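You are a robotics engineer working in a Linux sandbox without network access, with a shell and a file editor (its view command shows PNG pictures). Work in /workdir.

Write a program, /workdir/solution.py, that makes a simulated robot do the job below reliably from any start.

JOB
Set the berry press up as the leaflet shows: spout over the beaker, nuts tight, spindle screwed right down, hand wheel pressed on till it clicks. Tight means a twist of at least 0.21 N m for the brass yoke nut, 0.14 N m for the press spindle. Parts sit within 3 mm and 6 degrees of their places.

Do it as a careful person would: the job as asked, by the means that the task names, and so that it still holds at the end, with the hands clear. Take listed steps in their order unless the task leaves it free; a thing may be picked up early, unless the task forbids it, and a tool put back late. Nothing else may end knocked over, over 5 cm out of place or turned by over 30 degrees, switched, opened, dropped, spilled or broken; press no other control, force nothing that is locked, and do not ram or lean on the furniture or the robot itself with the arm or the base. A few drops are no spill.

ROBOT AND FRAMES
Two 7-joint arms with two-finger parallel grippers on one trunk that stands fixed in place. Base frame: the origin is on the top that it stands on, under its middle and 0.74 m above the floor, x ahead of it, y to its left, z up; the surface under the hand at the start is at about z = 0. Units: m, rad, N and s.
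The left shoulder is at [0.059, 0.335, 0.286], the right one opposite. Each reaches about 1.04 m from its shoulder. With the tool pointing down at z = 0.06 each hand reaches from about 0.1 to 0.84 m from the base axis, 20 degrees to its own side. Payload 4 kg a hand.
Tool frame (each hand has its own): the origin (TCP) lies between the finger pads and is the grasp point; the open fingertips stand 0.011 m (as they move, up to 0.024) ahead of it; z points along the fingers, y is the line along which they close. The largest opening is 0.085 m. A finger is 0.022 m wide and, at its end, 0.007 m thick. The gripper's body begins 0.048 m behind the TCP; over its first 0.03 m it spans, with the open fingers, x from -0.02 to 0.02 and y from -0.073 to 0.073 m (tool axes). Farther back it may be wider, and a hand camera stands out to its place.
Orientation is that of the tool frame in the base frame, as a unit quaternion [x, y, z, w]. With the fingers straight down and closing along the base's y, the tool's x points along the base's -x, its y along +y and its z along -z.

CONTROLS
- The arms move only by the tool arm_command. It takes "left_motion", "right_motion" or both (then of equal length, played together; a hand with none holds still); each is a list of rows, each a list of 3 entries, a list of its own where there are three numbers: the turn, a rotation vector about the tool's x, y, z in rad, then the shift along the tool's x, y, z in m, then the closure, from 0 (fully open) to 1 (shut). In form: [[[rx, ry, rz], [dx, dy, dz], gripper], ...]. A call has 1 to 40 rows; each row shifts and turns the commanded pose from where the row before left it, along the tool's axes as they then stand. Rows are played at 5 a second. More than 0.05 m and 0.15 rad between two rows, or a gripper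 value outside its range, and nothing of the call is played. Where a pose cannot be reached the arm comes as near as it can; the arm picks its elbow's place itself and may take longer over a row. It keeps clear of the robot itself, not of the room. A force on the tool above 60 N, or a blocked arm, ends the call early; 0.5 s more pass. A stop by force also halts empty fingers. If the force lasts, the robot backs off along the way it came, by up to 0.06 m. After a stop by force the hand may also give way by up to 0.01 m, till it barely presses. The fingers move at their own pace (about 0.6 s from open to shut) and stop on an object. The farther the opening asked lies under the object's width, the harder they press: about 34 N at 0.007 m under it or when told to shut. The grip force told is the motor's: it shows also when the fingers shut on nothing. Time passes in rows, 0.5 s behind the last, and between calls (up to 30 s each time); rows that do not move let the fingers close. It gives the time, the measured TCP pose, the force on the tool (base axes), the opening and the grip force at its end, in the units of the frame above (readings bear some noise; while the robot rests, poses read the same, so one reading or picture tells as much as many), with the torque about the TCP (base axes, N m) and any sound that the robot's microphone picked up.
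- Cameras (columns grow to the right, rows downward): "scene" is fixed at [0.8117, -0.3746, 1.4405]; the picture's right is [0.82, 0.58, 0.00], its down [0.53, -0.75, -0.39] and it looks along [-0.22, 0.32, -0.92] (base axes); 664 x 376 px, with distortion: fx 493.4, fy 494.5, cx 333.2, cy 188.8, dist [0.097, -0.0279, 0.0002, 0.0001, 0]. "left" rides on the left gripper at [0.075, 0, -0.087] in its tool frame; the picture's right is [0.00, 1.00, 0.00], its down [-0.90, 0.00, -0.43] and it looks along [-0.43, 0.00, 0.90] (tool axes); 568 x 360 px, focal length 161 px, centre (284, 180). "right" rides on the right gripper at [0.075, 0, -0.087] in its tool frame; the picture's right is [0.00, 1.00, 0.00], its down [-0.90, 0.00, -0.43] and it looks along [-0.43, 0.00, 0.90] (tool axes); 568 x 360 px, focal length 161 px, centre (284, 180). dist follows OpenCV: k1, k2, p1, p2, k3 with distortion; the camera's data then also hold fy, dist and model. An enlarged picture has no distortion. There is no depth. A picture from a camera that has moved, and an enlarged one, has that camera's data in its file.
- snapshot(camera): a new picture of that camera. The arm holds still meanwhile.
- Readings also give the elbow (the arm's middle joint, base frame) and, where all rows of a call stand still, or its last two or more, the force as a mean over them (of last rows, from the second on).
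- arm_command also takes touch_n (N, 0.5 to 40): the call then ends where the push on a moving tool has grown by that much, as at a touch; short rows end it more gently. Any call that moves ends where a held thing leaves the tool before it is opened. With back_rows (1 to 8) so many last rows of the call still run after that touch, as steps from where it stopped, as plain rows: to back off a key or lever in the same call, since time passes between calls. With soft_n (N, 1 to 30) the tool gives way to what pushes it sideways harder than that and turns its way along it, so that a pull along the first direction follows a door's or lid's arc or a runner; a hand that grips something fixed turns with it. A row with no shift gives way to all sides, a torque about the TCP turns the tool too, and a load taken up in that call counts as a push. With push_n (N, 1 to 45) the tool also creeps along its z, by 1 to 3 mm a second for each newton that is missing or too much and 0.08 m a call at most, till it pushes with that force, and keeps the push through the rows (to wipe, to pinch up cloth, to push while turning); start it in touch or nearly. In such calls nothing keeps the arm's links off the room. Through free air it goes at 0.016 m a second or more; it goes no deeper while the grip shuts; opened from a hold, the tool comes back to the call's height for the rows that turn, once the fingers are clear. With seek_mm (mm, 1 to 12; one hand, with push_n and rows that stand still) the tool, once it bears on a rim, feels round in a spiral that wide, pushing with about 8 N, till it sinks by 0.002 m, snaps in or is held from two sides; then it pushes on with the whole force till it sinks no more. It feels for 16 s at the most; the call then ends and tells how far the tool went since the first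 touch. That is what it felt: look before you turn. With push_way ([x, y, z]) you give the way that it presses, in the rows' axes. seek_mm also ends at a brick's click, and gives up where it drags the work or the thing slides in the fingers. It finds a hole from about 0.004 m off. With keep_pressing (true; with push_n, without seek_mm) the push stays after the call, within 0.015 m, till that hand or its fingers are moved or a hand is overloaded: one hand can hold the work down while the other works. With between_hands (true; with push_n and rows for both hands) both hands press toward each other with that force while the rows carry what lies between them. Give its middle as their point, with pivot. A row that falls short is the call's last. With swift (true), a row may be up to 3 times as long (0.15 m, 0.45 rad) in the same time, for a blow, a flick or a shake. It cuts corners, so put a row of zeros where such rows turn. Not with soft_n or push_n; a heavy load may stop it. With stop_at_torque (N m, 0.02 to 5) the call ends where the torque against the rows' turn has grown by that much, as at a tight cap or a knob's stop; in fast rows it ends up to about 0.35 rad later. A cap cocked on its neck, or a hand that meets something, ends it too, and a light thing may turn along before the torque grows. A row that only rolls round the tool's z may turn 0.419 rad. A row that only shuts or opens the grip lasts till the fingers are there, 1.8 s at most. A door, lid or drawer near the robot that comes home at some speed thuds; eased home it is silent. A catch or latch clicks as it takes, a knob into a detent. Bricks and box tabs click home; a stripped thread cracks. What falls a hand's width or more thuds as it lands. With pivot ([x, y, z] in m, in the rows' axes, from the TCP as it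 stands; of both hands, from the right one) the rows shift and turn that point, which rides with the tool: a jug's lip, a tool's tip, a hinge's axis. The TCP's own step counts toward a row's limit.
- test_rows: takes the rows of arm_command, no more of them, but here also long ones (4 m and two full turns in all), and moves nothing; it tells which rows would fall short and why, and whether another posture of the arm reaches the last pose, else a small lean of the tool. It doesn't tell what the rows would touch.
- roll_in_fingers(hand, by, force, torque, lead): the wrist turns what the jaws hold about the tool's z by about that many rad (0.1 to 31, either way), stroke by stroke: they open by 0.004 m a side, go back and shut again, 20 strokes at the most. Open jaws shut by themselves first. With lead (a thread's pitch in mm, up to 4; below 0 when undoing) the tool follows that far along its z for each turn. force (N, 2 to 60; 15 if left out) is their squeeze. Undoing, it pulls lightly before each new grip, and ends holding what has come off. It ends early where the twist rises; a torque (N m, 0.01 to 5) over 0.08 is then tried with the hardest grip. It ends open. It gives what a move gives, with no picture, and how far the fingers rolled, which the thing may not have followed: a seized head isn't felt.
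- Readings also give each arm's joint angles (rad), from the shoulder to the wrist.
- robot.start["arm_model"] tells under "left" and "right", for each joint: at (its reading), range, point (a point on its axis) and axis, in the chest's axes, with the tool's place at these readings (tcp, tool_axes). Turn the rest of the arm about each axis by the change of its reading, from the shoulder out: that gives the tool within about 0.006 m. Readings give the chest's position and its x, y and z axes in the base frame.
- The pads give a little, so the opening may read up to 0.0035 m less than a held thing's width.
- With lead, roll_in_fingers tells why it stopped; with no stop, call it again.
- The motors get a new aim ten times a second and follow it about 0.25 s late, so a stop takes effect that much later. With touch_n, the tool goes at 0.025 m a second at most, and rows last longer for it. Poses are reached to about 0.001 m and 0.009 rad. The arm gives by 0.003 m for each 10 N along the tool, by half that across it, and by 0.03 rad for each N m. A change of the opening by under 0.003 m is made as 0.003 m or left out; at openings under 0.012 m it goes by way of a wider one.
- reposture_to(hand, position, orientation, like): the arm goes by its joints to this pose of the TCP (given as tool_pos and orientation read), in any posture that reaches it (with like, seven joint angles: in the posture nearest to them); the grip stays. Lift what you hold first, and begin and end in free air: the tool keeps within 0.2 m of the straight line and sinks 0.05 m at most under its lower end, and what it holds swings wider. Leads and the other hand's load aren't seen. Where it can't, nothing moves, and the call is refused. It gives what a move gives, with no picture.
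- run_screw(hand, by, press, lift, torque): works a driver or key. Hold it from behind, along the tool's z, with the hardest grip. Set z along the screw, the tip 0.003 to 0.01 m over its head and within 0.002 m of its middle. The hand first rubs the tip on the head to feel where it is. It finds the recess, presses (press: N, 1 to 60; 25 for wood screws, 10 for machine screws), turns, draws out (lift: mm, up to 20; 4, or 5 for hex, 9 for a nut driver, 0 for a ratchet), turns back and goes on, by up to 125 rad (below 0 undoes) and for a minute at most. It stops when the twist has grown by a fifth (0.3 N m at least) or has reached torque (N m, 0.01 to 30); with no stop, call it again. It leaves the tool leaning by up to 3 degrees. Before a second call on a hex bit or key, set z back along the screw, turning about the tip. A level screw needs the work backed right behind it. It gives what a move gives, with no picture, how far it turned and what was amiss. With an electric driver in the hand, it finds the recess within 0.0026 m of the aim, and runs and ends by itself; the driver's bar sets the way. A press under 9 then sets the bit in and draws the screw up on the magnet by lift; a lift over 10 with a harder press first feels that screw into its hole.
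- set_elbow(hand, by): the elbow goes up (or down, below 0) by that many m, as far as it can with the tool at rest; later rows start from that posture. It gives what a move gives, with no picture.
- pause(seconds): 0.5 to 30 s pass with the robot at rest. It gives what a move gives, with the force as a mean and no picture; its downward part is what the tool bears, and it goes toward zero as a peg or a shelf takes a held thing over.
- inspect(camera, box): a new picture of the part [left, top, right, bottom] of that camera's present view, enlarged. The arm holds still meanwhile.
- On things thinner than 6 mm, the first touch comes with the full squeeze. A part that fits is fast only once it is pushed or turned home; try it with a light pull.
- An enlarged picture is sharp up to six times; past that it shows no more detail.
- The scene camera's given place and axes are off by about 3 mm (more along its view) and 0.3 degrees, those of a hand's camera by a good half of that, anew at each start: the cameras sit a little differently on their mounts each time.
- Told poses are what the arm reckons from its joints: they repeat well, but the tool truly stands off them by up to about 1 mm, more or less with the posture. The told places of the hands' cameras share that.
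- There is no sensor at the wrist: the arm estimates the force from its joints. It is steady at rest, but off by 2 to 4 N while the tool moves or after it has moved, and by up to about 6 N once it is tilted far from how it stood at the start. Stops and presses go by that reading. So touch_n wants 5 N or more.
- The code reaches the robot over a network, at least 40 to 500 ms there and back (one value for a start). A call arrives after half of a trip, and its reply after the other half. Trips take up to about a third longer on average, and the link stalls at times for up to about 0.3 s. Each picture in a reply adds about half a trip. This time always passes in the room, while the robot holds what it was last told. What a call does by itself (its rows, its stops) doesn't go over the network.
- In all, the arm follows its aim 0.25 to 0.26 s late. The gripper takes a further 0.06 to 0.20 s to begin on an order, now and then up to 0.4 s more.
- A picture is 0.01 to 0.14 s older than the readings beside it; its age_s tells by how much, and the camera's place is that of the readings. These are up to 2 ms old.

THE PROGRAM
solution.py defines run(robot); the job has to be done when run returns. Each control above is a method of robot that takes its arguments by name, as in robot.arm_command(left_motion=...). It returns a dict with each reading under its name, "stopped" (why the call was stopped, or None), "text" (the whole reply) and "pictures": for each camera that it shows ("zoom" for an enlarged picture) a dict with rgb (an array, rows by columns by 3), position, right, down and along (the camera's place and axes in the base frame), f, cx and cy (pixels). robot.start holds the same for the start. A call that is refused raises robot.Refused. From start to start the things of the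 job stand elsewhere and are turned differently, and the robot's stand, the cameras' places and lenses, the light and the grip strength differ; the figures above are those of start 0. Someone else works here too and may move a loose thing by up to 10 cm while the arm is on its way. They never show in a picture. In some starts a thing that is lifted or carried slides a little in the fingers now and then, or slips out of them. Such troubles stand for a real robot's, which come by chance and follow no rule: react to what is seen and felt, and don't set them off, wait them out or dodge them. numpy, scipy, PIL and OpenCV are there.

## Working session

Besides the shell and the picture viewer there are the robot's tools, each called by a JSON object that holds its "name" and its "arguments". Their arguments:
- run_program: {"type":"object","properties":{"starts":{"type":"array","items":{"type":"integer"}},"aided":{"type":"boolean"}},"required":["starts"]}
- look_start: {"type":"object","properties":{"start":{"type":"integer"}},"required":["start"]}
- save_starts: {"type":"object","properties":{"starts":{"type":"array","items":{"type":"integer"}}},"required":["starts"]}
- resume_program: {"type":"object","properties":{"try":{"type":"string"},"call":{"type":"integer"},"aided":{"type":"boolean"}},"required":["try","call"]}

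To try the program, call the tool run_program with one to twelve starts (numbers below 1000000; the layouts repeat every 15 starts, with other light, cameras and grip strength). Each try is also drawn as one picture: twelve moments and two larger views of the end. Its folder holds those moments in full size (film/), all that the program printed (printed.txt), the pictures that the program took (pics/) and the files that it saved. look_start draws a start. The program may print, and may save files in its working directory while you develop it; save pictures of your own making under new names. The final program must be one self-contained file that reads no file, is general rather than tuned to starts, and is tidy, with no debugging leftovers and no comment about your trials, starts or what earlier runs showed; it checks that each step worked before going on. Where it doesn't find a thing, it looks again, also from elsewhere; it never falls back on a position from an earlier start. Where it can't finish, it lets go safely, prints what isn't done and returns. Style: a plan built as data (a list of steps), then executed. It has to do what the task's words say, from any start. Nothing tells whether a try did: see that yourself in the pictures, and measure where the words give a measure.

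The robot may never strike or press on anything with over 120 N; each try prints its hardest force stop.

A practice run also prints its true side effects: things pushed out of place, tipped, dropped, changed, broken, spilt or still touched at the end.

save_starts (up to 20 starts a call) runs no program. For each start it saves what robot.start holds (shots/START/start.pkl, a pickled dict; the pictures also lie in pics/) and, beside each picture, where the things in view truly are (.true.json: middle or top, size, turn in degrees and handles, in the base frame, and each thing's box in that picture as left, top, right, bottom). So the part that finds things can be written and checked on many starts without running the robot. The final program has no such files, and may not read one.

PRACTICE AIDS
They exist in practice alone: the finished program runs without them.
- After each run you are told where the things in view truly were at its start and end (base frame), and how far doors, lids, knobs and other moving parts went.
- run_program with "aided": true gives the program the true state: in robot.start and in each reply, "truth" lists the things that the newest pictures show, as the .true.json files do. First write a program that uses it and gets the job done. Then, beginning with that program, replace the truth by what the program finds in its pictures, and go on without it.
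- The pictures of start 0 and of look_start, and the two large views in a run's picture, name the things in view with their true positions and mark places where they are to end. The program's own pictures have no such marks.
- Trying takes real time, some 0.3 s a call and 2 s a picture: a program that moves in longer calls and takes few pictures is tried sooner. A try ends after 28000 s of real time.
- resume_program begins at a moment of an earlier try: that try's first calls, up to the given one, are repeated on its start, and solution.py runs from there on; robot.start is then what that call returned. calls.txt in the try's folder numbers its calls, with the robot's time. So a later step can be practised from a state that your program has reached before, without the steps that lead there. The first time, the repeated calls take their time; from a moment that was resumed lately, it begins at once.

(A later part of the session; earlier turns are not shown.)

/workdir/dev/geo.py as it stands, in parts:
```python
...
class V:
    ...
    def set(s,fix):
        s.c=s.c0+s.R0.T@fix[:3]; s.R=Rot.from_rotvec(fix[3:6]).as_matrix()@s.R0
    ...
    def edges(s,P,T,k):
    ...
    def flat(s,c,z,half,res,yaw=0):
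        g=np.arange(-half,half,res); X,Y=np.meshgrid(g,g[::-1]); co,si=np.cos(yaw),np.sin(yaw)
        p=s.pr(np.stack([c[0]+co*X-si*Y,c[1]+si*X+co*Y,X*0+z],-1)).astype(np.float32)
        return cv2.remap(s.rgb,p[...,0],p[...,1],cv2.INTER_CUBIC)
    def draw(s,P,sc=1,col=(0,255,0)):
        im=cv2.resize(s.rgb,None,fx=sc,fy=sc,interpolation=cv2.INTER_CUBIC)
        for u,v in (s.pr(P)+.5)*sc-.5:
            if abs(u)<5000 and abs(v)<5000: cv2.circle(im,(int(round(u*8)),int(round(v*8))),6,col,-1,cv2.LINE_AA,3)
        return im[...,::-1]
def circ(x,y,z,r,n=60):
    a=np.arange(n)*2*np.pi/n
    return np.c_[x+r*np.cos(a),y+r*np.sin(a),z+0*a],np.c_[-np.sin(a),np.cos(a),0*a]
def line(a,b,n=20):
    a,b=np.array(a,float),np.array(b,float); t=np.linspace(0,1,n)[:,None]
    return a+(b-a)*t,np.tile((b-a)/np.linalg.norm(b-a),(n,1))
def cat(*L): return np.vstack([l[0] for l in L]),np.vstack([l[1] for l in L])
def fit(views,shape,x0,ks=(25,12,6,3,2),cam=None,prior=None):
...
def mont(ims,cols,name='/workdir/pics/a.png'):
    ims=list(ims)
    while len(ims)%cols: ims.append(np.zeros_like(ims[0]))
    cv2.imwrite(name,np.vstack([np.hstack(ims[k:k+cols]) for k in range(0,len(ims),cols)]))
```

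```bash
cd /workdir/dev; cat > m2.py <<'EOF'
from geo import *
log=pickle.load(open('/workdir/runs/005_start4/log.pkl','rb'))
vs=[V(l[3]) for l in log]
for i in range(12):
    v=vs[i]
    x,e=fit([v],lambda x:circ(*x[:3],0.010),[0.393,-0.366,0.0303],ks=(16,10,6,3,2))
    x2,e2=fit([v],lambda x:circ(*x[:2],0.0303,x[2]),[0.393,-0.366,0.010],ks=(16,10,6,3,2))
    p,R=log[i][2]
    print(i,x*1000,e,x2*1000,'f',v.f,'yaw',np.degrees(np.arctan2(R[1,0],R[0,0])).round(), R.T@(v.c0-p)*1000)
c=np.array([0.368,0.2735])
for i in range(32,45):
    v=vs[i]
    x2,e2=fit([v],lambda x:cat(circ(*x[:2],0.031,x[2]),circ(*x[:2],0.031,x[3])),[*c,0.056,0.053],ks=(3,3,3,2))
    p,R=log[i][2]
    print(i,e2,x2*1000,'f',v.f,'yaw',np.degrees(np.arctan2(R[1,0],R[0,0])).round(), R.T@(v.c0-p)*1000)
mont([vs[i].flat(c,0.031,0.09,0.0003)[...,::-1] for i in (32,34,36)],3)
EOF
python3 m2.py
```

```text
0 [ 390.776  -366.397    32.8811] [(0.09, 60)] [ 390.7122 -366.3931   10.192 ] f 707.2 yaw -180.0 [ 74.0259  -0.2224 -87.1485]
1 [ 390.9242 -366.4821   33.0655] [(0.09, 60)] [ 390.8929 -366.4786   10.109 ] f 1260.7 yaw 180.0 [ 74.      -0.3528 -86.8021]
2 [ 393.4157 -370.6496   33.1282] [(0.1, 60)] [ 393.4407 -370.696    10.2056] f 724.9 yaw -93.0 [ 75.4577  -0.9966 -87.0031]
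3 [ 393.4845 -370.4406   33.2818] [(0.09, 60)] [ 393.5299 -370.5081   10.1522] f 982.9 yaw -92.0 [ 75.2204  -0.7995 -87.1017]
4 [ 393.5292 -368.2635   56.8014] [(1.16, 26)] [ 394.0118 -368.6444   11.5399] f 982.9 yaw -91.0 [ 75.3056  -0.8633 -87.0006]
5 [ 392.229  -368.1961   50.8893] [(0.86, 20)] [ 392.6471 -368.4373   11.1536] f 999.9 yaw -91.0 [ 75.6771  -0.7919 -87.0848]
6 [ 392.447  -368.7179   48.6452] [(1.14, 24)] [ 392.8702 -369.1762   11.228 ] f 852.8 yaw -91.0 [ 75.6006  -0.7293 -87.0001]
7 [ 392.3678 -368.6823   50.03  ] [(0.76, 22)] [ 393.2785 -370.5796   10.1426] f 1035.6 yaw -91.0 [ 75.2414  -0.6171 -86.765 ]
8 [ 390.8313 -366.4759   33.0391] [(0.09, 60)] [ 390.7518 -366.4754   10.2055] f 698.7 yaw -180.0 [ 73.9583  -0.3353 -86.8014]
9 [ 390.9924 -366.5501   33.2204] [(0.1, 60)] [ 390.9623 -366.5668   10.1152] f 1260.7 yaw 180.0 [ 74.3264  -0.2959 -86.8486]
10 [ 392.4875 -363.9313   33.002 ] [(0.1, 60)] [ 392.4752 -363.8836   10.2012] f 707.2 yaw 126.0 [ 74.4073   0.4967 -86.8009]
11 [ 392.9791 -364.3967   33.0947] [(0.09, 60)] [ 392.9612 -364.3714   10.1102] f 1260.7 yaw 126.0 [ 74.116    0.3567 -86.7742]
32 [(0.58, 92)] [368.2982 273.653   55.8909  52.9562] f 310.1 yaw 180.0 [ 74.5231  -1.1716 -86.6474]
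33 [(0.59, 94)] [369.2214 273.7742  56.4951  53.4966] f 527.2 yaw -180.0 [ 74.8531  -0.7786 -86.5035]
34 [(0.69, 97)] [368.3311 273.7399  55.7067  52.8631] f 306.8 yaw -90.0 [ 75.9977  -0.63   -86.7   ]
35 [(0.71, 100)] [368.6362 273.7642  56.2699  53.4332] f 527.2 yaw -90.0 [ 76.4439  -0.3794 -86.0832]
36 [(0.54, 87)] [368.1051 273.7593  55.7592  52.9469] f 308.5 yaw 0.0 [ 75.6      1.1792 -86.8086]
37 [(0.63, 97)] [368.6287 273.485   56.0646  53.496 ] f 522.5 yaw -0.0 [ 75.8285   1.0217 -86.8498]
38 [(0.76, 98)] [368.0707 273.8917  55.7381  52.8426] f 308.5 yaw -90.0 [ 76.2258  -0.2018 -86.4948]
39 [(0.13, 117)] [368.4364 272.5008  54.9401  52.017 ] f 527.2 yaw -90.0 [ 75.9207  -0.9374 -86.7916]
40 [(0.58, 94)] [368.7533 273.5263  55.5982  52.9105] f 310.1 yaw 180.0 [ 74.5961  -0.9516 -86.7039]
41 [(0.55, 93)] [369.1943 273.66    56.1789  53.4561] f 522.5 yaw -180.0 [ 74.5595  -0.6966 -86.3959]
42 [(0.61, 97)] [368.3594 273.2068  55.3581  52.7422] f 310.1 yaw 126.0 [ 73.7181  -0.0423 -86.4346]
43 [(0.63, 101)] [369.4531 272.8023  56.3221  53.4768] f 522.5 yaw 126.0 [ 73.7661  -0.397  -86.8398]
44 [(0.57, 97)] [368.9086 273.2583  55.9104  53.0025] f 345.2 yaw -180.0 [ 74.4271  -1.1459 -86.5451]
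```

View /workdir/pics/a.png

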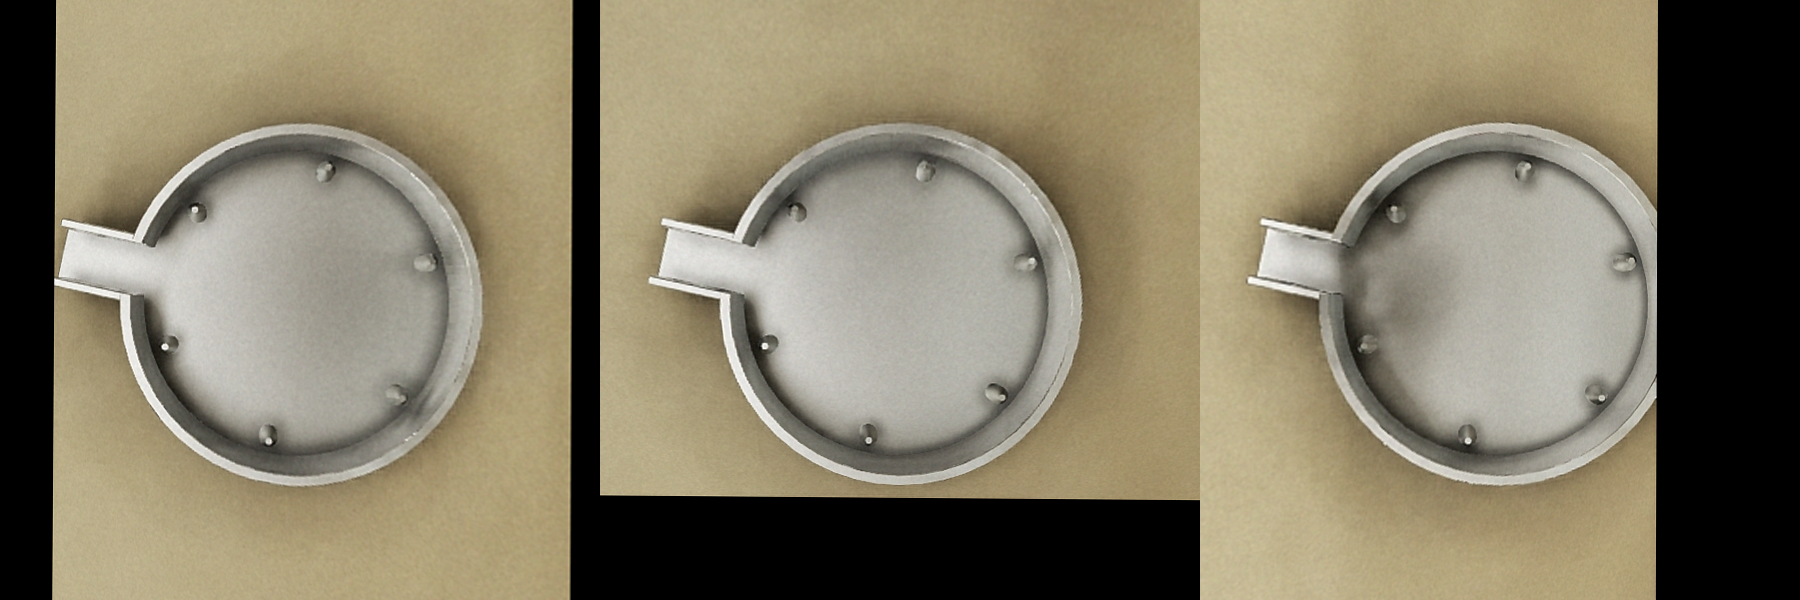

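```bash
cd /workdir/dev; cat > m3.py <<'EOF'
from geo import *
log=pickle.load(open('/workdir/runs/005_start4/log.pkl','rb'))
np.set_printoptions(precision=2)
a=np.array([-0.43,0,0.9028]); M=np.array([[0,1,0],[-a[2],0,a[0]],a])
for i,l in enumerate(log):
    if i%2: continue
    v=V(l[3]); p,R=l[2]
    R2=v.R0.T@M
    print(i,l[1],p,np.degrees(np.arctan2(R[1,0],R[0,0])).round(),(v.c0-p-R@[0.075,0,-0.087])*1000,(v.c0-p-R2@[0.075,0,-0.087])*1000,Rot.from_matrix(R2@R.T).as_rotvec()*1000)
for i in range(0,30,3):
    d=pickle.load(open(f'/workdir/shots/{i}/start.pkl','rb'))
    for h in ('left','right'):
        v=V(d['pictures'][h]); R2=v.R0.T@M; p=np.array(d[h+'_tool_pos']); R=Rot.from_quat(d[h+'_orientation']).as_matrix()
        m=d['arm_model'][h]
        print(i,h,(v.c0-p-R2@[0.075,0,-0.087])*1000,Rot.from_matrix(R2@R.T).as_rotvec()*1000, (np.array(m['tcp'])+d['chest position']-p)*1000, Rot.from_matrix(R2@np.array(m['tool_axes'])).as_rotvec()*1000)
EOF
python3 m3.py
```

```text
0 right [ 0.47 -0.37  0.08] -180.0 [ 0.97 -0.22  0.15] [ 1.11 -0.34  0.27] [-0.2  -1.54 -1.4 ]
2 right [ 0.4  -0.29  0.08] -93.0 [ 0.97 -0.51  0.01] [ 1.28 -0.59 -0.05] [-0.95 -2.55 -1.18]
4 right [ 0.39 -0.29  0.14] -91.0 [ 0.86 -0.33  0.  ] [ 1.16 -0.4  -0.05] [-0.77 -2.09 -1.63]
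6 right [ 0.39 -0.29  0.11] -91.0 [ 0.72 -0.61  0.  ] [ 1.09 -0.74 -0.1 ] [-1.39 -2.97 -1.53]
8 right [ 0.47 -0.37  0.08] -180.0 [ 1.04 -0.33 -0.2 ] [ 1.25 -0.59 -0.01] [-1.9  -2.49 -1.31]
10 right [ 0.44 -0.43  0.08] 126.0 [ 0.75 -0.19 -0.2 ] [ 0.74 -0.41 -0.04] [-1.89 -0.85 -1.34]
12 right [ 0.47 -0.37  0.16] 180.0 [ 0.7  -0.17  0.2 ] [ 0.8  -0.39  0.29] [-1.85 -1.21 -0.8 ]
14 right [ 0.29 -0.35  0.16] 180.0 [ 0.87 -0.15 -0.15] [ 0.94 -0.44 -0.07] [-2.31 -0.9  -1.19]
16 right [ 0.61 -0.4   0.16] 180.0 [ 0.85 -0.25  0.2 ] [ 0.88 -0.56  0.24] [-2.38 -0.43 -1.32]
18 right [ 0.26 -0.2   0.16] 180.0 [ 0.97 -0.33 -0.15] [ 1.12 -0.33 -0.03] [ 0.04 -1.62 -0.1 ]
20 right [ 0.5  -0.06  0.28] 180.0 [ 1.    0.33 -0.1 ] [ 1.1   0.25 -0.01] [-0.44 -1.16 -0.41]
22 right [ 0.5  -0.06  0.28] 180.0 [ 0.7  -0.57 -0.1 ] [ 0.81 -0.63  0.01] [-0.23 -1.34 -0.46]
24 right [ 0.4  -0.14  0.25] -180.0 [ 0.97 -0.08 -0.15] [ 1.11 -0.46 -0.02] [-1.89 -1.67 -2.93]
26 right [0.42 0.01 0.25] -180.0 [ 0.9  -0.17 -0.1 ] [ 1.01 -0.37 -0.  ] [-0.79 -1.3  -1.69]
28 right [ 0.42 -0.3   0.12] 180.0 [ 0.98 -0.25 -0.15] [ 1.26 -0.42  0.1 ] [-0.04 -3.23 -2.12]
30 right [ 0.54 -0.25  0.12] 180.0 [ 1.05 -0.55  0.  ] [ 1.14 -0.59  0.09] [-0.23 -1.1  -0.32]
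32 left [0.43 0.28 0.1 ] 180.0 [ 0.47 -1.17 -0.35] [ 0.56 -1.31 -0.27] [-0.16 -1.   -1.6 ]
34 left [0.35 0.35 0.1 ] -90.0 [ 0.62 -1.   -0.3 ] [ 0.85 -1.13 -0.4 ] [-1.39 -0.71 -2.13]
36 left [0.28 0.28 0.1 ] 0.0 [ 0.6  -1.18 -0.2 ] [ 0.7  -1.13 -0.28] [-0.7  -1.11 -1.41]
38 left [0.35 0.35 0.1 ] -90.0 [ 0.21 -1.23 -0.5 ] [ 0.59 -1.31 -0.58] [-1.   -2.88 -1.68]
40 left [0.43 0.28 0.1 ] 180.0 [ 0.4  -0.95 -0.3 ] [ 0.56 -1.12 -0.17] [-1.29 -1.85 -0.75]
42 left [0.4  0.22 0.1 ] 126.0 [ 0.72 -1.07 -0.56] [ 0.72 -1.23 -0.44] [-1.06 -1.23 -1.64]
44 left [0.43 0.28 0.12] -180.0 [ 0.57 -1.15 -0.45] [ 0.77 -1.32 -0.28] [-0.5  -2.3  -1.75]
46 left [0.28 0.38 0.05] 180.0 [ 0.28 -1.22 -0.45] [ 0.48 -1.31 -0.27] [-0.65 -2.33 -0.42]
48 left [0.68 0.26 0.15] -180.0 [ 0.3  -1.15 -0.4 ] [ 0.51 -1.38 -0.22] [-1.1  -2.44 -1.73]
50 left [0.56 0.36 0.08] -180.0 [ 0.5  -1.05 -0.6 ] [ 0.72 -1.35 -0.41] [-1.6  -2.51 -2.1 ]
0 left [ 1.42 -0.22 -0.48] [-0.7  -0.22 -0.51] [-0.1  0.1  0. ] [-1.3  -0.72 -0.01]
0 right [ 0.29  0.61 -0.1 ] [-2.04  0.05  0.54] [0. 0. 0.] [-1.54 -0.75  0.14]
3 left [ 0.08 -0.94 -0.3 ] [0.41 1.34 0.76] [-0.1 -0.2 -0.1] [0.71 0.94 0.56]
3 right [ 0.49 -0.22  0.1 ] [ 1.06  0.09 -0.08] [-0.1 -0.2 -0.1] [0.56 0.69 0.62]
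6 left [ 0.45  0.42 -0.04] [-0.18 -0.67 -0.82] [-0.2  0.2  0.4] [ 0.53 -0.17 -1.22]
6 right [-0.27  0.66 -0.04] [ 1.34 -0.12 -1.83] [0.  0.4 0.2] [ 0.44 -0.32 -1.33]
9 left [-0.45 -0.72 -0.23] [0.89 0.54 1.36] [ 0.  -0.1  0. ] [ 0.59 -0.26  1.36]
9 right [ 0.2  -0.33  0.17] [ 1.07 -0.28  1.08] [0.  0.1 0.1] [0.37 0.02 1.28]
12 left [ 1.21  0.62 -0.4 ] [ 1.91 -1.3   2.01] [ 0.1 -0.1 -0.3] [ 1.11 -0.9   1.41]
12 right [-0.16  1.07 -0.05] [ 1.5  -1.33  2.25] [-0.1  0.1 -0.2] [ 1.09 -0.93  1.96]
15 left [-1.15 -0.25 -0.27] [1.57 0.25 0.88] [0.  0.1 0.1] [ 1.77 -0.65 -0.42]
15 right [-0.54 -0.66 -0.06] [ 1.93 -0.58 -0.45] [-0.2  0.1  0.1] [ 2.03 -0.58 -0.45]
18 left [-0.61 -1.14 -0.51] [-1.02  0.13 -0.6 ] [0.  0.  0.1] [-0.82 -0.07 -0.  ]
18 right [ 0.26 -0.78  0.07] [-1.18  0.45  0.37] [0.  0.  0.1] [-1.28 -0.25 -0.33]
21 left [ 0.17 -1.45 -0.53] [1.4  0.36 0.32] [-0.1  0.1  0.1] [ 1.1   0.86 -0.48]
21 right [ 0.72 -0.6   0.12] [ 1.21  1.78 -0.37] [ 0.  -0.   0.2] [ 1.21  0.88 -0.77]
24 left [-0.21 -0.89 -0.37] [2.29 0.33 0.04] [ 0.3  0.  -0.1] [ 1.99  0.13 -0.16]
24 right [ 0.39 -0.14 -0.2 ] [ 2.    0.09 -0.87] [-0.   0.1  0.1] [1.9  0.19 0.33]
27 left [-1.08  0.76 -0.39] [-1.65 -0.18  0.09] [-0.1  0.3  0.1] [-1.45 -0.08  0.49]
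27 right [-0.78 -0.28 -0.19] [-1.34 -0.18  0.58] [-0.1  0.2  0. ] [-1.54  0.12  0.48]
```

```bash
cd /workdir/dev; cat >> geo.py <<'EOF'
_a=np.array([-0.43,0,0.9028]); _a/=np.linalg.norm(_a); MOUNT=np.array([[0,1,0],[-_a[2],0,_a[0]],_a])
def TV(l,fix=np.zeros(6)):
    v=V(l[3]); p,R=l[2]
    v.c0=p+R@[0.075,0,-0.087]; v.R0=MOUNT@R.T; v.set(fix); return v
EOF
cat > m1.py <<'EOF'
from geo import *
log=pickle.load(open('/workdir/runs/005_start4/log.pkl','rb'))
vs=[TV(l) for l in log]
R=[vs[i] for i in (0,1,2,3,8,9,10,11,12)]
def cam(x):
    for v in R: v.set(x[4:10])
x,e=fit(R,lambda x:circ(*x[:4]),[0.393,-0.366,0.0303,0.010]+[0]*6,ks=(22,16,10,6,3,2),cam=cam,prior=lambda x:np.r_[x[4:10]/np.array([.002]*3+[.003]*3)*0.5,(x[2]-0.0303)*1e5])
print(x*1000,e)
fr=x[4:10]
pickle.dump(fr,open('fix4.pkl','wb'))
for v in vs[:32]: v.set(fr)
c=np.array([0.427,-0.058]); yaw=np.radians(-101)
c=c+0.04*np.array([-np.sin(yaw),np.cos(yaw)])
print(c)
def grid(im,half,res):
    im=im[...,::-1].copy()
    for k in np.arange(-half,half+1e-9,0.01):
        u=int(round((k+half)/res))
        cv2.line(im,(u,0),(u,8),(255,255,0)); cv2.line(im,(0,u),(8,u),(255,255,0))
    return im
mont([grid(vs[22].flat(c,0.012,0.15,0.0004,yaw),0.15,0.0004),grid(vs[27].flat(c,0.012,0.15,0.0004,yaw),0.15,0.0004)],2)
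EOF
python3 m1.py
```

```text
[ 393.0658 -366.7514   30.3      10.02     -1.008     2.0243    3.8073   -0.5614   28.0739  -60.3771] [(0.41, 60), (1.54, 55), (0.17, 60), (0.11, 60), (1.63, 58), (0.84, 60), (0.15, 60), (0.18, 60), (0.46, 60)]
[ 0.4663 -0.0656]
```

View /workdir/pics/a.png

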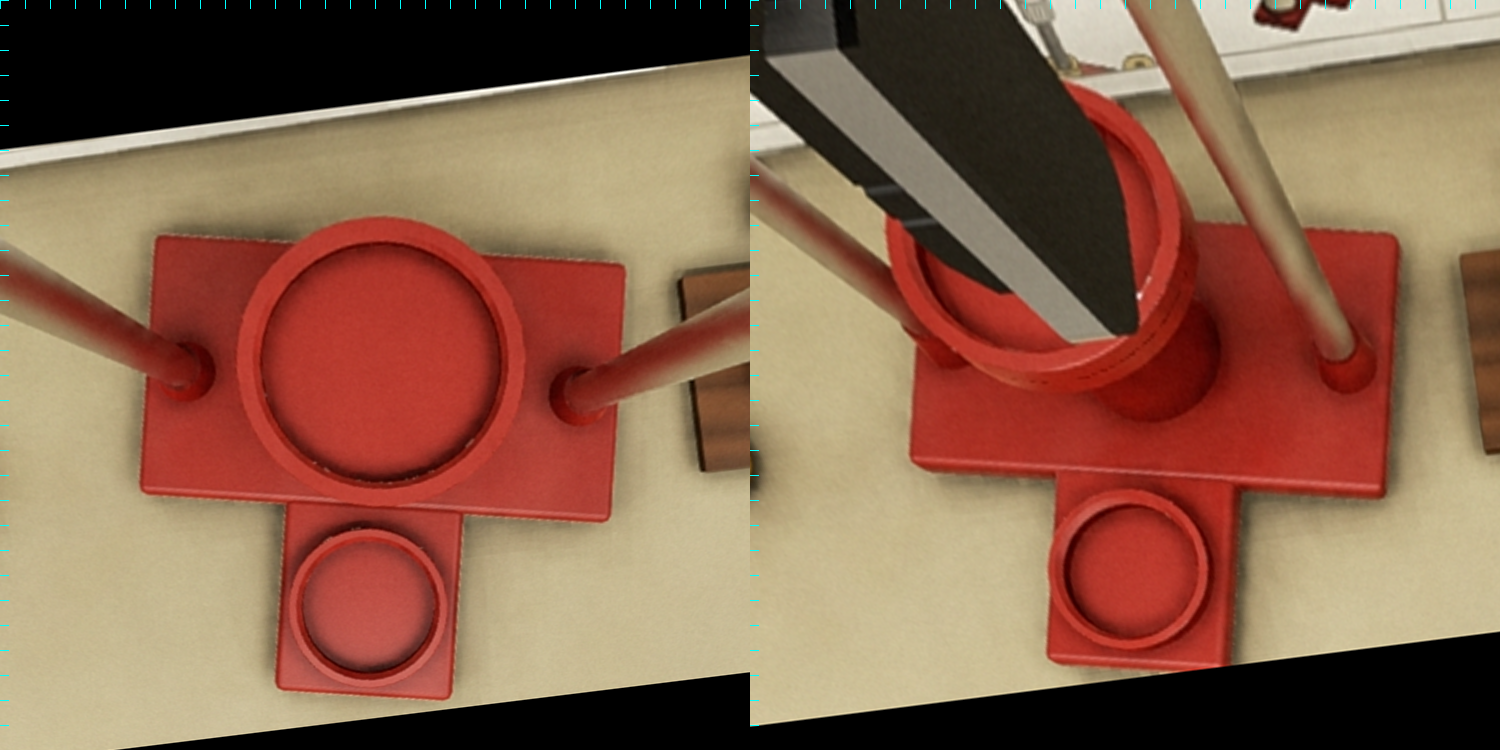

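```bash
cd /workdir/dev; cat >> geo.py <<'EOF'
def bundle(items,x0,ks,prior,setcam=None,sig=0.00015):
    """items: (view, shape(x)); ks in mm"""
    x=np.array(x0,float)
    for k in ks:
        if setcam: setcam(x)
        E=[]
        for v,sh in items:
            P,T=sh(x); mpp=((P-v.c)@v.R[2]).mean()/v.f
            E.append((*v.edges(P,T,max(2,int(k*1e-3/mpp))),mpp))
        W=[np.ones(ok.sum()) for e,n,ok,m in E]
        def parts(x):
            if setcam: setcam(x)
            return [((v.pr(sh(x)[0])-e)*n).sum(1)[ok]*m for (v,sh),(e,n,ok,m) in zip(items,E)]
        for it in range(4):
            res=lambda x:np.concatenate([r*np.sqrt(w)/sig/np.sqrt(max(len(r),20)/4) for r,w in zip(parts(x),W)]+[prior(x)])
            x=least_squares(res,x,x_scale=1e-3,max_nfev=3).x
            W=[1/(1+(r/max(0.0002,k*1e-3/(2+2*it)))**2) for r in parts(x)]
    return x,[(round(float(np.median(np.abs(r))*1000),2),len(r)) for r in parts(x)]
def place(PT,x,y,yaw,z=0):
    R=Rot.from_rotvec([0,0,yaw]).as_matrix(); return PT[0]@R.T+[x,y,z],PT[1]@R.T
EOF
cat > m1.py <<'EOF'
from geo import *
log=pickle.load(open('/workdir/runs/005_start4/log.pkl','rb'))
vs=[TV(l) for l in log]
def cam(x):
    for v in vs[:32]: v.set(x[:6])
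pr=lambda x:np.r_[x[:6]/np.array([.002]*3+[.003]*3),(x[8]-0.0303)*1e4]
items=[(vs[i],lambda x:circ(*x[6:10])) for i in (0,1,2,3,8,9,10,11,12)]
x,e=bundle(items,[0]*6+[0.393,-0.366,0.0303,0.010],(5,3,2,1,.5),pr,cam)
print(x*1000,e)
pickle.dump(x[:6],open('fix4.pkl','wb'))
c=np.array([0.427,-0.058]); yaw=np.radians(-101)
c=c+0.04*np.array([-np.sin(yaw),np.cos(yaw)])
def grid(im,half,res):
    im=im[...,::-1].copy()
    for k in np.arange(-half,half+1e-9,0.01):
        u=int(round((k+half)/res))
        cv2.line(im,(u,0),(u,8),(255,255,0)); cv2.line(im,(0,u),(8,u),(255,255,0))
    return im
mont([grid(vs[22].flat(c,0.012,0.15,0.0004,yaw),0.15,0.0004),grid(vs[27].flat(c,0.012,0.15,0.0004,yaw),0.15,0.0004)],2)
EOF
python3 m1.py
```

```text
[  -0.9062    2.6379    2.7623   -0.936    -1.3395   -0.7809  393.0372 -366.6717   30.3036   10.0918] [(0.13, 60), (0.24, 58), (0.05, 60), (0.03, 60), (0.15, 60), (0.14, 60), (0.03, 60), (0.12, 60), (0.17, 60)]
```

View /workdir/pics/a.png

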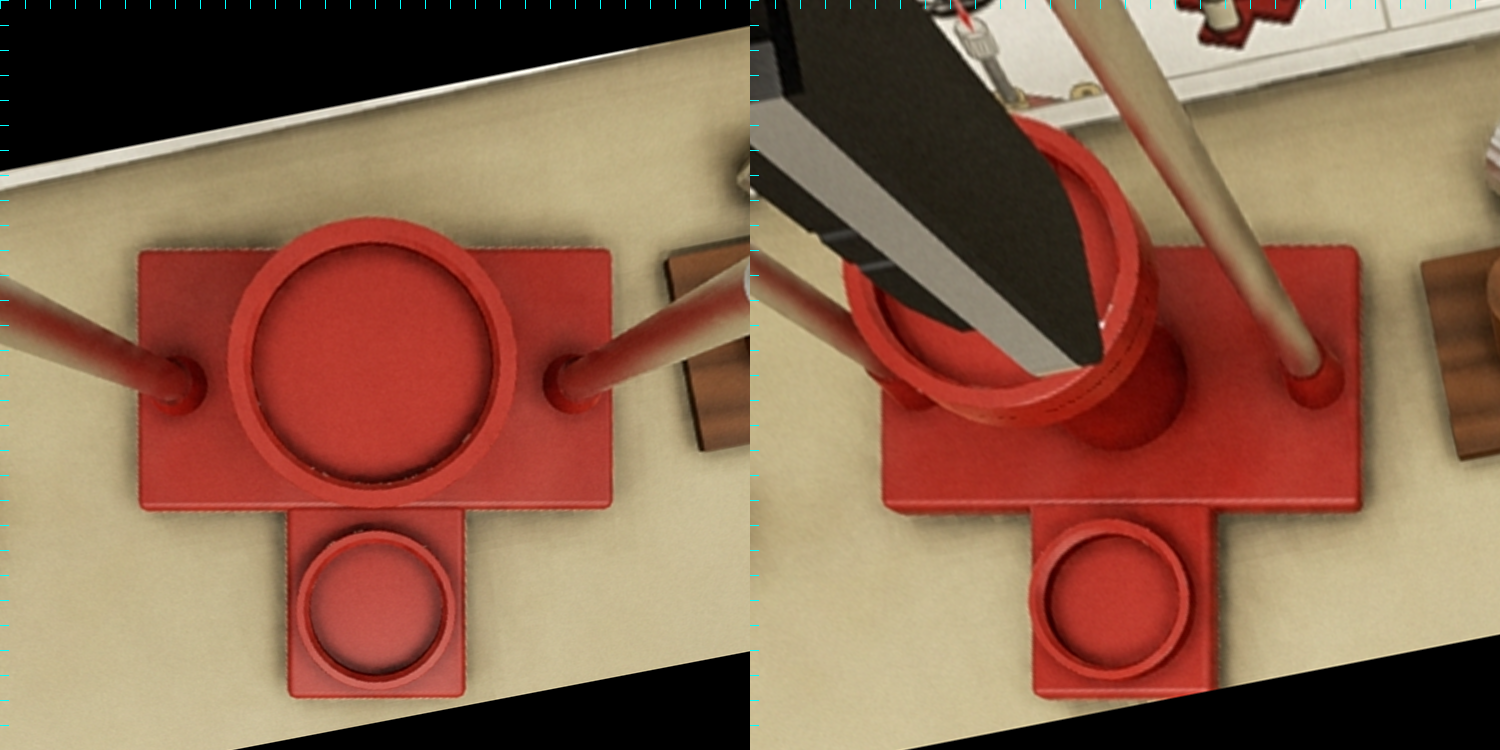

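```bash
cd /workdir/dev; cat > m4.py <<'EOF'
from geo import *
log=pickle.load(open('/workdir/runs/005_start4/log.pkl','rb'))
fix=pickle.load(open('fix4.pkl','rb'))
vs=[TV(l,fix) for l in log]
c=np.array([0.427,-0.058]); yaw=np.radians(-101)
c=c+0.038*np.array([-np.sin(yaw),np.cos(yaw)])
def sweep(views,cx,cy,zs,rs,half):
    """strength of circle edges in (z, r), multi view"""
    out=np.zeros((len(zs),len(rs)))
    a=np.arange(72)*2*np.pi/72
    for v in views:
        for i,z in enumerate(zs):
            P=np.stack([cx+rs[None]*np.cos(a)[:,None],cy+rs[None]*np.sin(a)[:,None],z+0*a[:,None]*rs[None]],-1)
            p=v.pr(P).astype(np.float32)
            pr=cv2.remap(v.im,p[...,0],p[...,1],cv2.INTER_LINEAR,borderMode=cv2.BORDER_REPLICATE)
            d=np.linalg.norm(gaussian_filter1d(pr,1.5,axis=1,order=1),axis=2)
            out[i]+=np.minimum(d,0.12).mean(0)
    return out
from scipy.ndimage import maximum_filter
def peaks(name,views,cx,cy,z0,z1,r0,r1,n=7):
    zs=np.arange(z0,z1,0.00025); rs=np.arange(r0,r1,0.0001)
    o=sweep(views,cx,cy,zs,rs,0)/len(views)
    m=(o==maximum_filter(o,(9,9))); I=np.argwhere(m); I=I[np.argsort(-o[m])][:n]
    print(name,' | '.join(f'z{zs[i]*1000:.1f} r{rs[j]*1000:.1f} ({o[i,j]:.3f})' for i,j in I))
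if __name__=='__main__':
    ex=np.array([np.cos(yaw),np.sin(yaw)]); ey=np.array([-ex[1],ex[0]])
    x,e=bundle([(vs[20],lambda x:circ(x[0],x[1],0.075,x[2]))],[*c,0.047],(2,1,.5),lambda x:[]); print(x,e); C=x[:2]
    peaks('ped',[vs[20],vs[22],vs[27],vs[28]],*C,0.05,0.09,0.03,0.055)
    B=C-0.09*ey
    x,e=bundle([(vs[21],lambda x:circ(x[0],x[1],0.02,x[2]))],[*B,0.0275],(2,1,.5),lambda x:[]); print(x,e,(x[:2]-C)@ey,(x[:2]-C)@ex); B=x[:2]
    peaks('bk',[vs[21],vs[29],vs[27]],*B,0.005,0.03,0.02,0.036)
    S=[]
    for i,s in ((23,1),(25,-1)):
        q=C+s*0.078*ex
        x,e=bundle([(vs[i],lambda x:circ(x[0],x[1],0.196,x[2]))],[*q,0.007],(2,1,.5),lambda x:[]); print(x,e,(x[:2]-C)@ey,(x[:2]-C)@ex)
        peaks('stud',[vs[i],vs[i+1],vs[22]],*x[:2],0.18,0.24,0.001,0.01); S.append(x[:2])
    d=S[0]-S[1]; print(np.linalg.norm(d),np.degrees(np.arctan2(d[1],d[0])))
    for name,i,c0,z,r,top in (('block',12,(0.393,-0.366),0.0303,0.01,0.035),('plate',14,(0.212,-0.347),0.01,0.036,0.035),('wheel',16,(0.534,-0.4),0.01,0.046,0.035),('basket',18,(0.189,-0.197),0.075,0.0405,0.08)):
        x,e=bundle([(vs[i],lambda x:circ(x[0],x[1],z,x[2]))],[*c0,r],(2,1,.5),lambda x:[]); print(x,e)
        peaks(name,[vs[i],vs[i+1]],*x[:2],0,top,0.005,0.05,10)
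    mont([v.rgb[...,::-1] for v in vs[12:20]],4)
EOF
python3 m4.py
```

```text
[ 0.463  -0.0656  0.0475] [(0.07, 58)]
ped z76.5 r39.2 (0.090) | z80.8 r37.4 (0.090) | z84.3 r36.9 (0.089) | z81.3 r36.6 (0.088) | z71.8 r39.8 (0.087) | z66.5 r40.7 (0.086) | z69.8 r40.6 (0.084)
[ 0.3747 -0.0481  0.0282] [(0.02, 60)] -0.08996876089263436 -0.00029022553498104803
bk z21.5 r26.0 (0.116) | z23.3 r30.9 (0.115) | z17.8 r25.7 (0.106) | z16.5 r26.2 (0.106) | z18.3 r28.2 (0.102) | z19.5 r28.1 (0.102) | z14.5 r28.2 (0.102)
[ 0.4466 -0.1413  0.0073] [(0.01, 60)] -0.0016310942855177531 0.07747169893773283
stud z233.0 r3.0 (0.118) | z202.0 r7.1 (0.112) | z231.5 r4.2 (0.105) | z219.3 r4.5 (0.103) | z213.3 r4.5 (0.103) | z220.8 r4.5 (0.102) | z217.3 r4.6 (0.102)
[0.4762 0.0118 0.0072] [(0.22, 41)] -0.0017660408041679794 -0.07846314572189153
stud z201.2 r7.0 (0.108) | z230.8 r4.0 (0.105) | z232.5 r3.1 (0.096) | z223.0 r3.9 (0.095) | z218.3 r4.1 (0.092) | z226.3 r4.0 (0.091) | z201.8 r3.5 (0.091)
0.15593490305119015 -100.95041605957071
[ 0.3933 -0.3666  0.0101] [(0.02, 60)]
block z31.5 r9.9 (0.120) | z31.5 r10.2 (0.120) | z31.5 r10.1 (0.120) | z31.5 r10.0 (0.120) | z31.5 r10.3 (0.120) | z31.8 r9.9 (0.120) | z31.8 r9.8 (0.120) | z31.5 r10.4 (0.120) | z31.8 r10.1 (0.120) | z31.8 r10.2 (0.120)
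[ 0.2122 -0.3466  0.0365] [(0.04, 60)]
plate z13.0 r36.2 (0.120) | z27.2 r11.1 (0.112) | z29.0 r9.1 (0.105) | z14.2 r11.6 (0.101) | z12.2 r11.9 (0.097) | z2.3 r37.9 (0.095) | z4.2 r37.4 (0.094) | z7.8 r36.9 (0.093) | z11.2 r9.8 (0.093) | z6.5 r37.3 (0.093)
[ 0.5346 -0.4003  0.0471] [(0.03, 57)]
wheel z10.0 r47.2 (0.119) | z8.2 r38.4 (0.117) | z10.8 r40.1 (0.116) | z24.8 r21.3 (0.114) | z27.8 r18.1 (0.106) | z2.3 r48.7 (0.105) | z13.5 r37.6 (0.103) | z3.0 r48.0 (0.102) | z6.0 r48.1 (0.101) | z20.8 r36.3 (0.101)
[ 0.1886 -0.1968  0.0413] [(0.07, 41)]
basket z53.0 r8.0 (0.117) | z75.2 r5.4 (0.117) | z54.8 r7.9 (0.117) | z56.8 r19.6 (0.117) | z71.3 r16.0 (0.117) | z65.8 r20.9 (0.117) | z63.0 r12.1 (0.117) | z65.0 r12.3 (0.117) | z69.8 r6.2 (0.117) | z75.5 r11.1 (0.117)
```

```bash
cd /workdir/dev; cat > m5.py <<'EOF'
from m4 import *
names=dict(fx=0.4614,fy=-0.0648,fyaw=np.radians(-100.95),post=0.078,shz=0.201,shr=0.007,stz=0.231,str=0.003,pz=0.085,pro=0.046,pri=0.040,by=-0.0885,bz=0.021,bri=0.028,bro=0.031,
  kx=0.3932,ky=-0.3666,kz=0.0303,kr=0.010,lx=0.2122,ly=-0.3466,lz=0.012,lr=0.036,lkz=0.028,lkr=0.009,lk2z=0.026,lk2r=0.011,wx=0.5346,wy=-0.4003,wz=0.010,wr=0.046,whz=0.024,whr=0.021,wri=0.039)
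K=list(names); x0=list(fix)+[names[k] for k in K]
class Pm:
    def __init__(s,x): s.__dict__.update(zip(K,x[6:]))
def cam(x):
    for v in vs[:32]: v.set(x[:6])
def arc(PT,keep): return PT[0][keep],PT[1][keep]
def fr(f): return lambda x:(lambda p:place(f(p),p.fx,p.fy,p.fyaw))(Pm(x))
ped=fr(lambda p:cat(circ(0,0,p.pz,p.pro),circ(0,0,p.pz,p.pri)))
bk=fr(lambda p:cat(circ(0,p.by,p.bz,p.bri),circ(0,p.by,p.bz,p.bro)))
st=lambda s:fr(lambda p:cat(circ(s*p.post,0,p.shz,p.shr,30),circ(s*p.post,0,p.stz,p.str,20)))
def P(f): return lambda x:f(Pm(x))
blk=P(lambda p:circ(p.kx,p.ky,p.kz,p.kr))
pl=P(lambda p:cat(circ(p.lx,p.ly,p.lz,p.lr),circ(p.lx,p.ly,p.lkz,p.lkr,30),circ(p.lx,p.ly,p.lk2z,p.lk2r,30)))
wh=P(lambda p:cat(circ(p.wx,p.wy,p.wz,p.wr),circ(p.wx,p.wy,p.whz,p.whr,30),circ(p.wx,p.wy,p.wz,p.wri)))
items=[(vs[i],blk) for i in (0,1,2,3,8,9,10,11,12,13)]+[(vs[14],pl),(vs[15],pl),(vs[16],wh),(vs[17],wh),(vs[20],ped),(vs[22],ped),(vs[27],ped),(vs[28],ped),(vs[21],bk),(vs[27],bk),(vs[29],bk),(vs[23],st(1)),(vs[24],st(1)),(vs[25],st(-1)),(vs[26],st(-1))]
pr=lambda x:np.r_[x[:6]/np.array([.002]*3+[.003]*3),(Pm(x).kz-0.0303)/3e-4,(Pm(x).stz-0.231)/5e-4,(Pm(x).lkz-0.028)/3e-4,(x[6:]-x0[6:])/0.005]
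x,e=bundle(items,x0,(1.5,1,.7,.5),pr,cam,sig=0.0002)
print(x[:6]*1000,{k:round(v*1000,1) for k,v in zip(K,x[6:].tolist())},e)
pickle.dump(x[:6],open('fix4b.pkl','wb'))
mont([v.draw(sh(x)[0]) for v,sh in items[9:] ][:12],4)
EOF
python3 m5.py
```

```text
[-0.8397  2.181   3.8139 -1.4299 -0.8547 -0.867 ] {'fx': 461.3, 'fy': -64.7, 'fyaw': -1757.8, 'post': 78.0, 'shz': 200.6, 'shr': 7.1, 'stz': 230.8, 'str': 4.0, 'pz': 85.0, 'pro': 45.9, 'pri': 40.2, 'by': -88.2, 'bz': 19.3, 'bri': 28.1, 'bro': 30.8, 'kx': 393.0, 'ky': -366.7, 'kz': 30.5, 'kr': 10.0, 'lx': 212.2, 'ly': -346.6, 'lz': 11.9, 'lr': 36.1, 'lkz': 28.0, 'lkr': 9.0, 'lk2z': 25.9, 'lk2r': 11.0, 'wx': 534.4, 'wy': -400.3, 'wz': 9.0, 'wr': 47.1, 'whz': 23.7, 'whr': 21.1, 'wri': 37.9} [(0.13, 60), (0.27, 48), (0.06, 60), (0.02, 60), (0.15, 60), (0.16, 60), (0.02, 60), (0.1, 60), (0.12, 60), (0.21, 60), (0.03, 120), (0.04, 112), (0.11, 145), (0.25, 110), (0.44, 84), (0.17, 94), (0.34, 84), (0.24, 64), (0.07, 120), (1.08, 97), (0.28, 60), (0.05, 48), (0.08, 42), (0.09, 47), (0.09, 40)]
```

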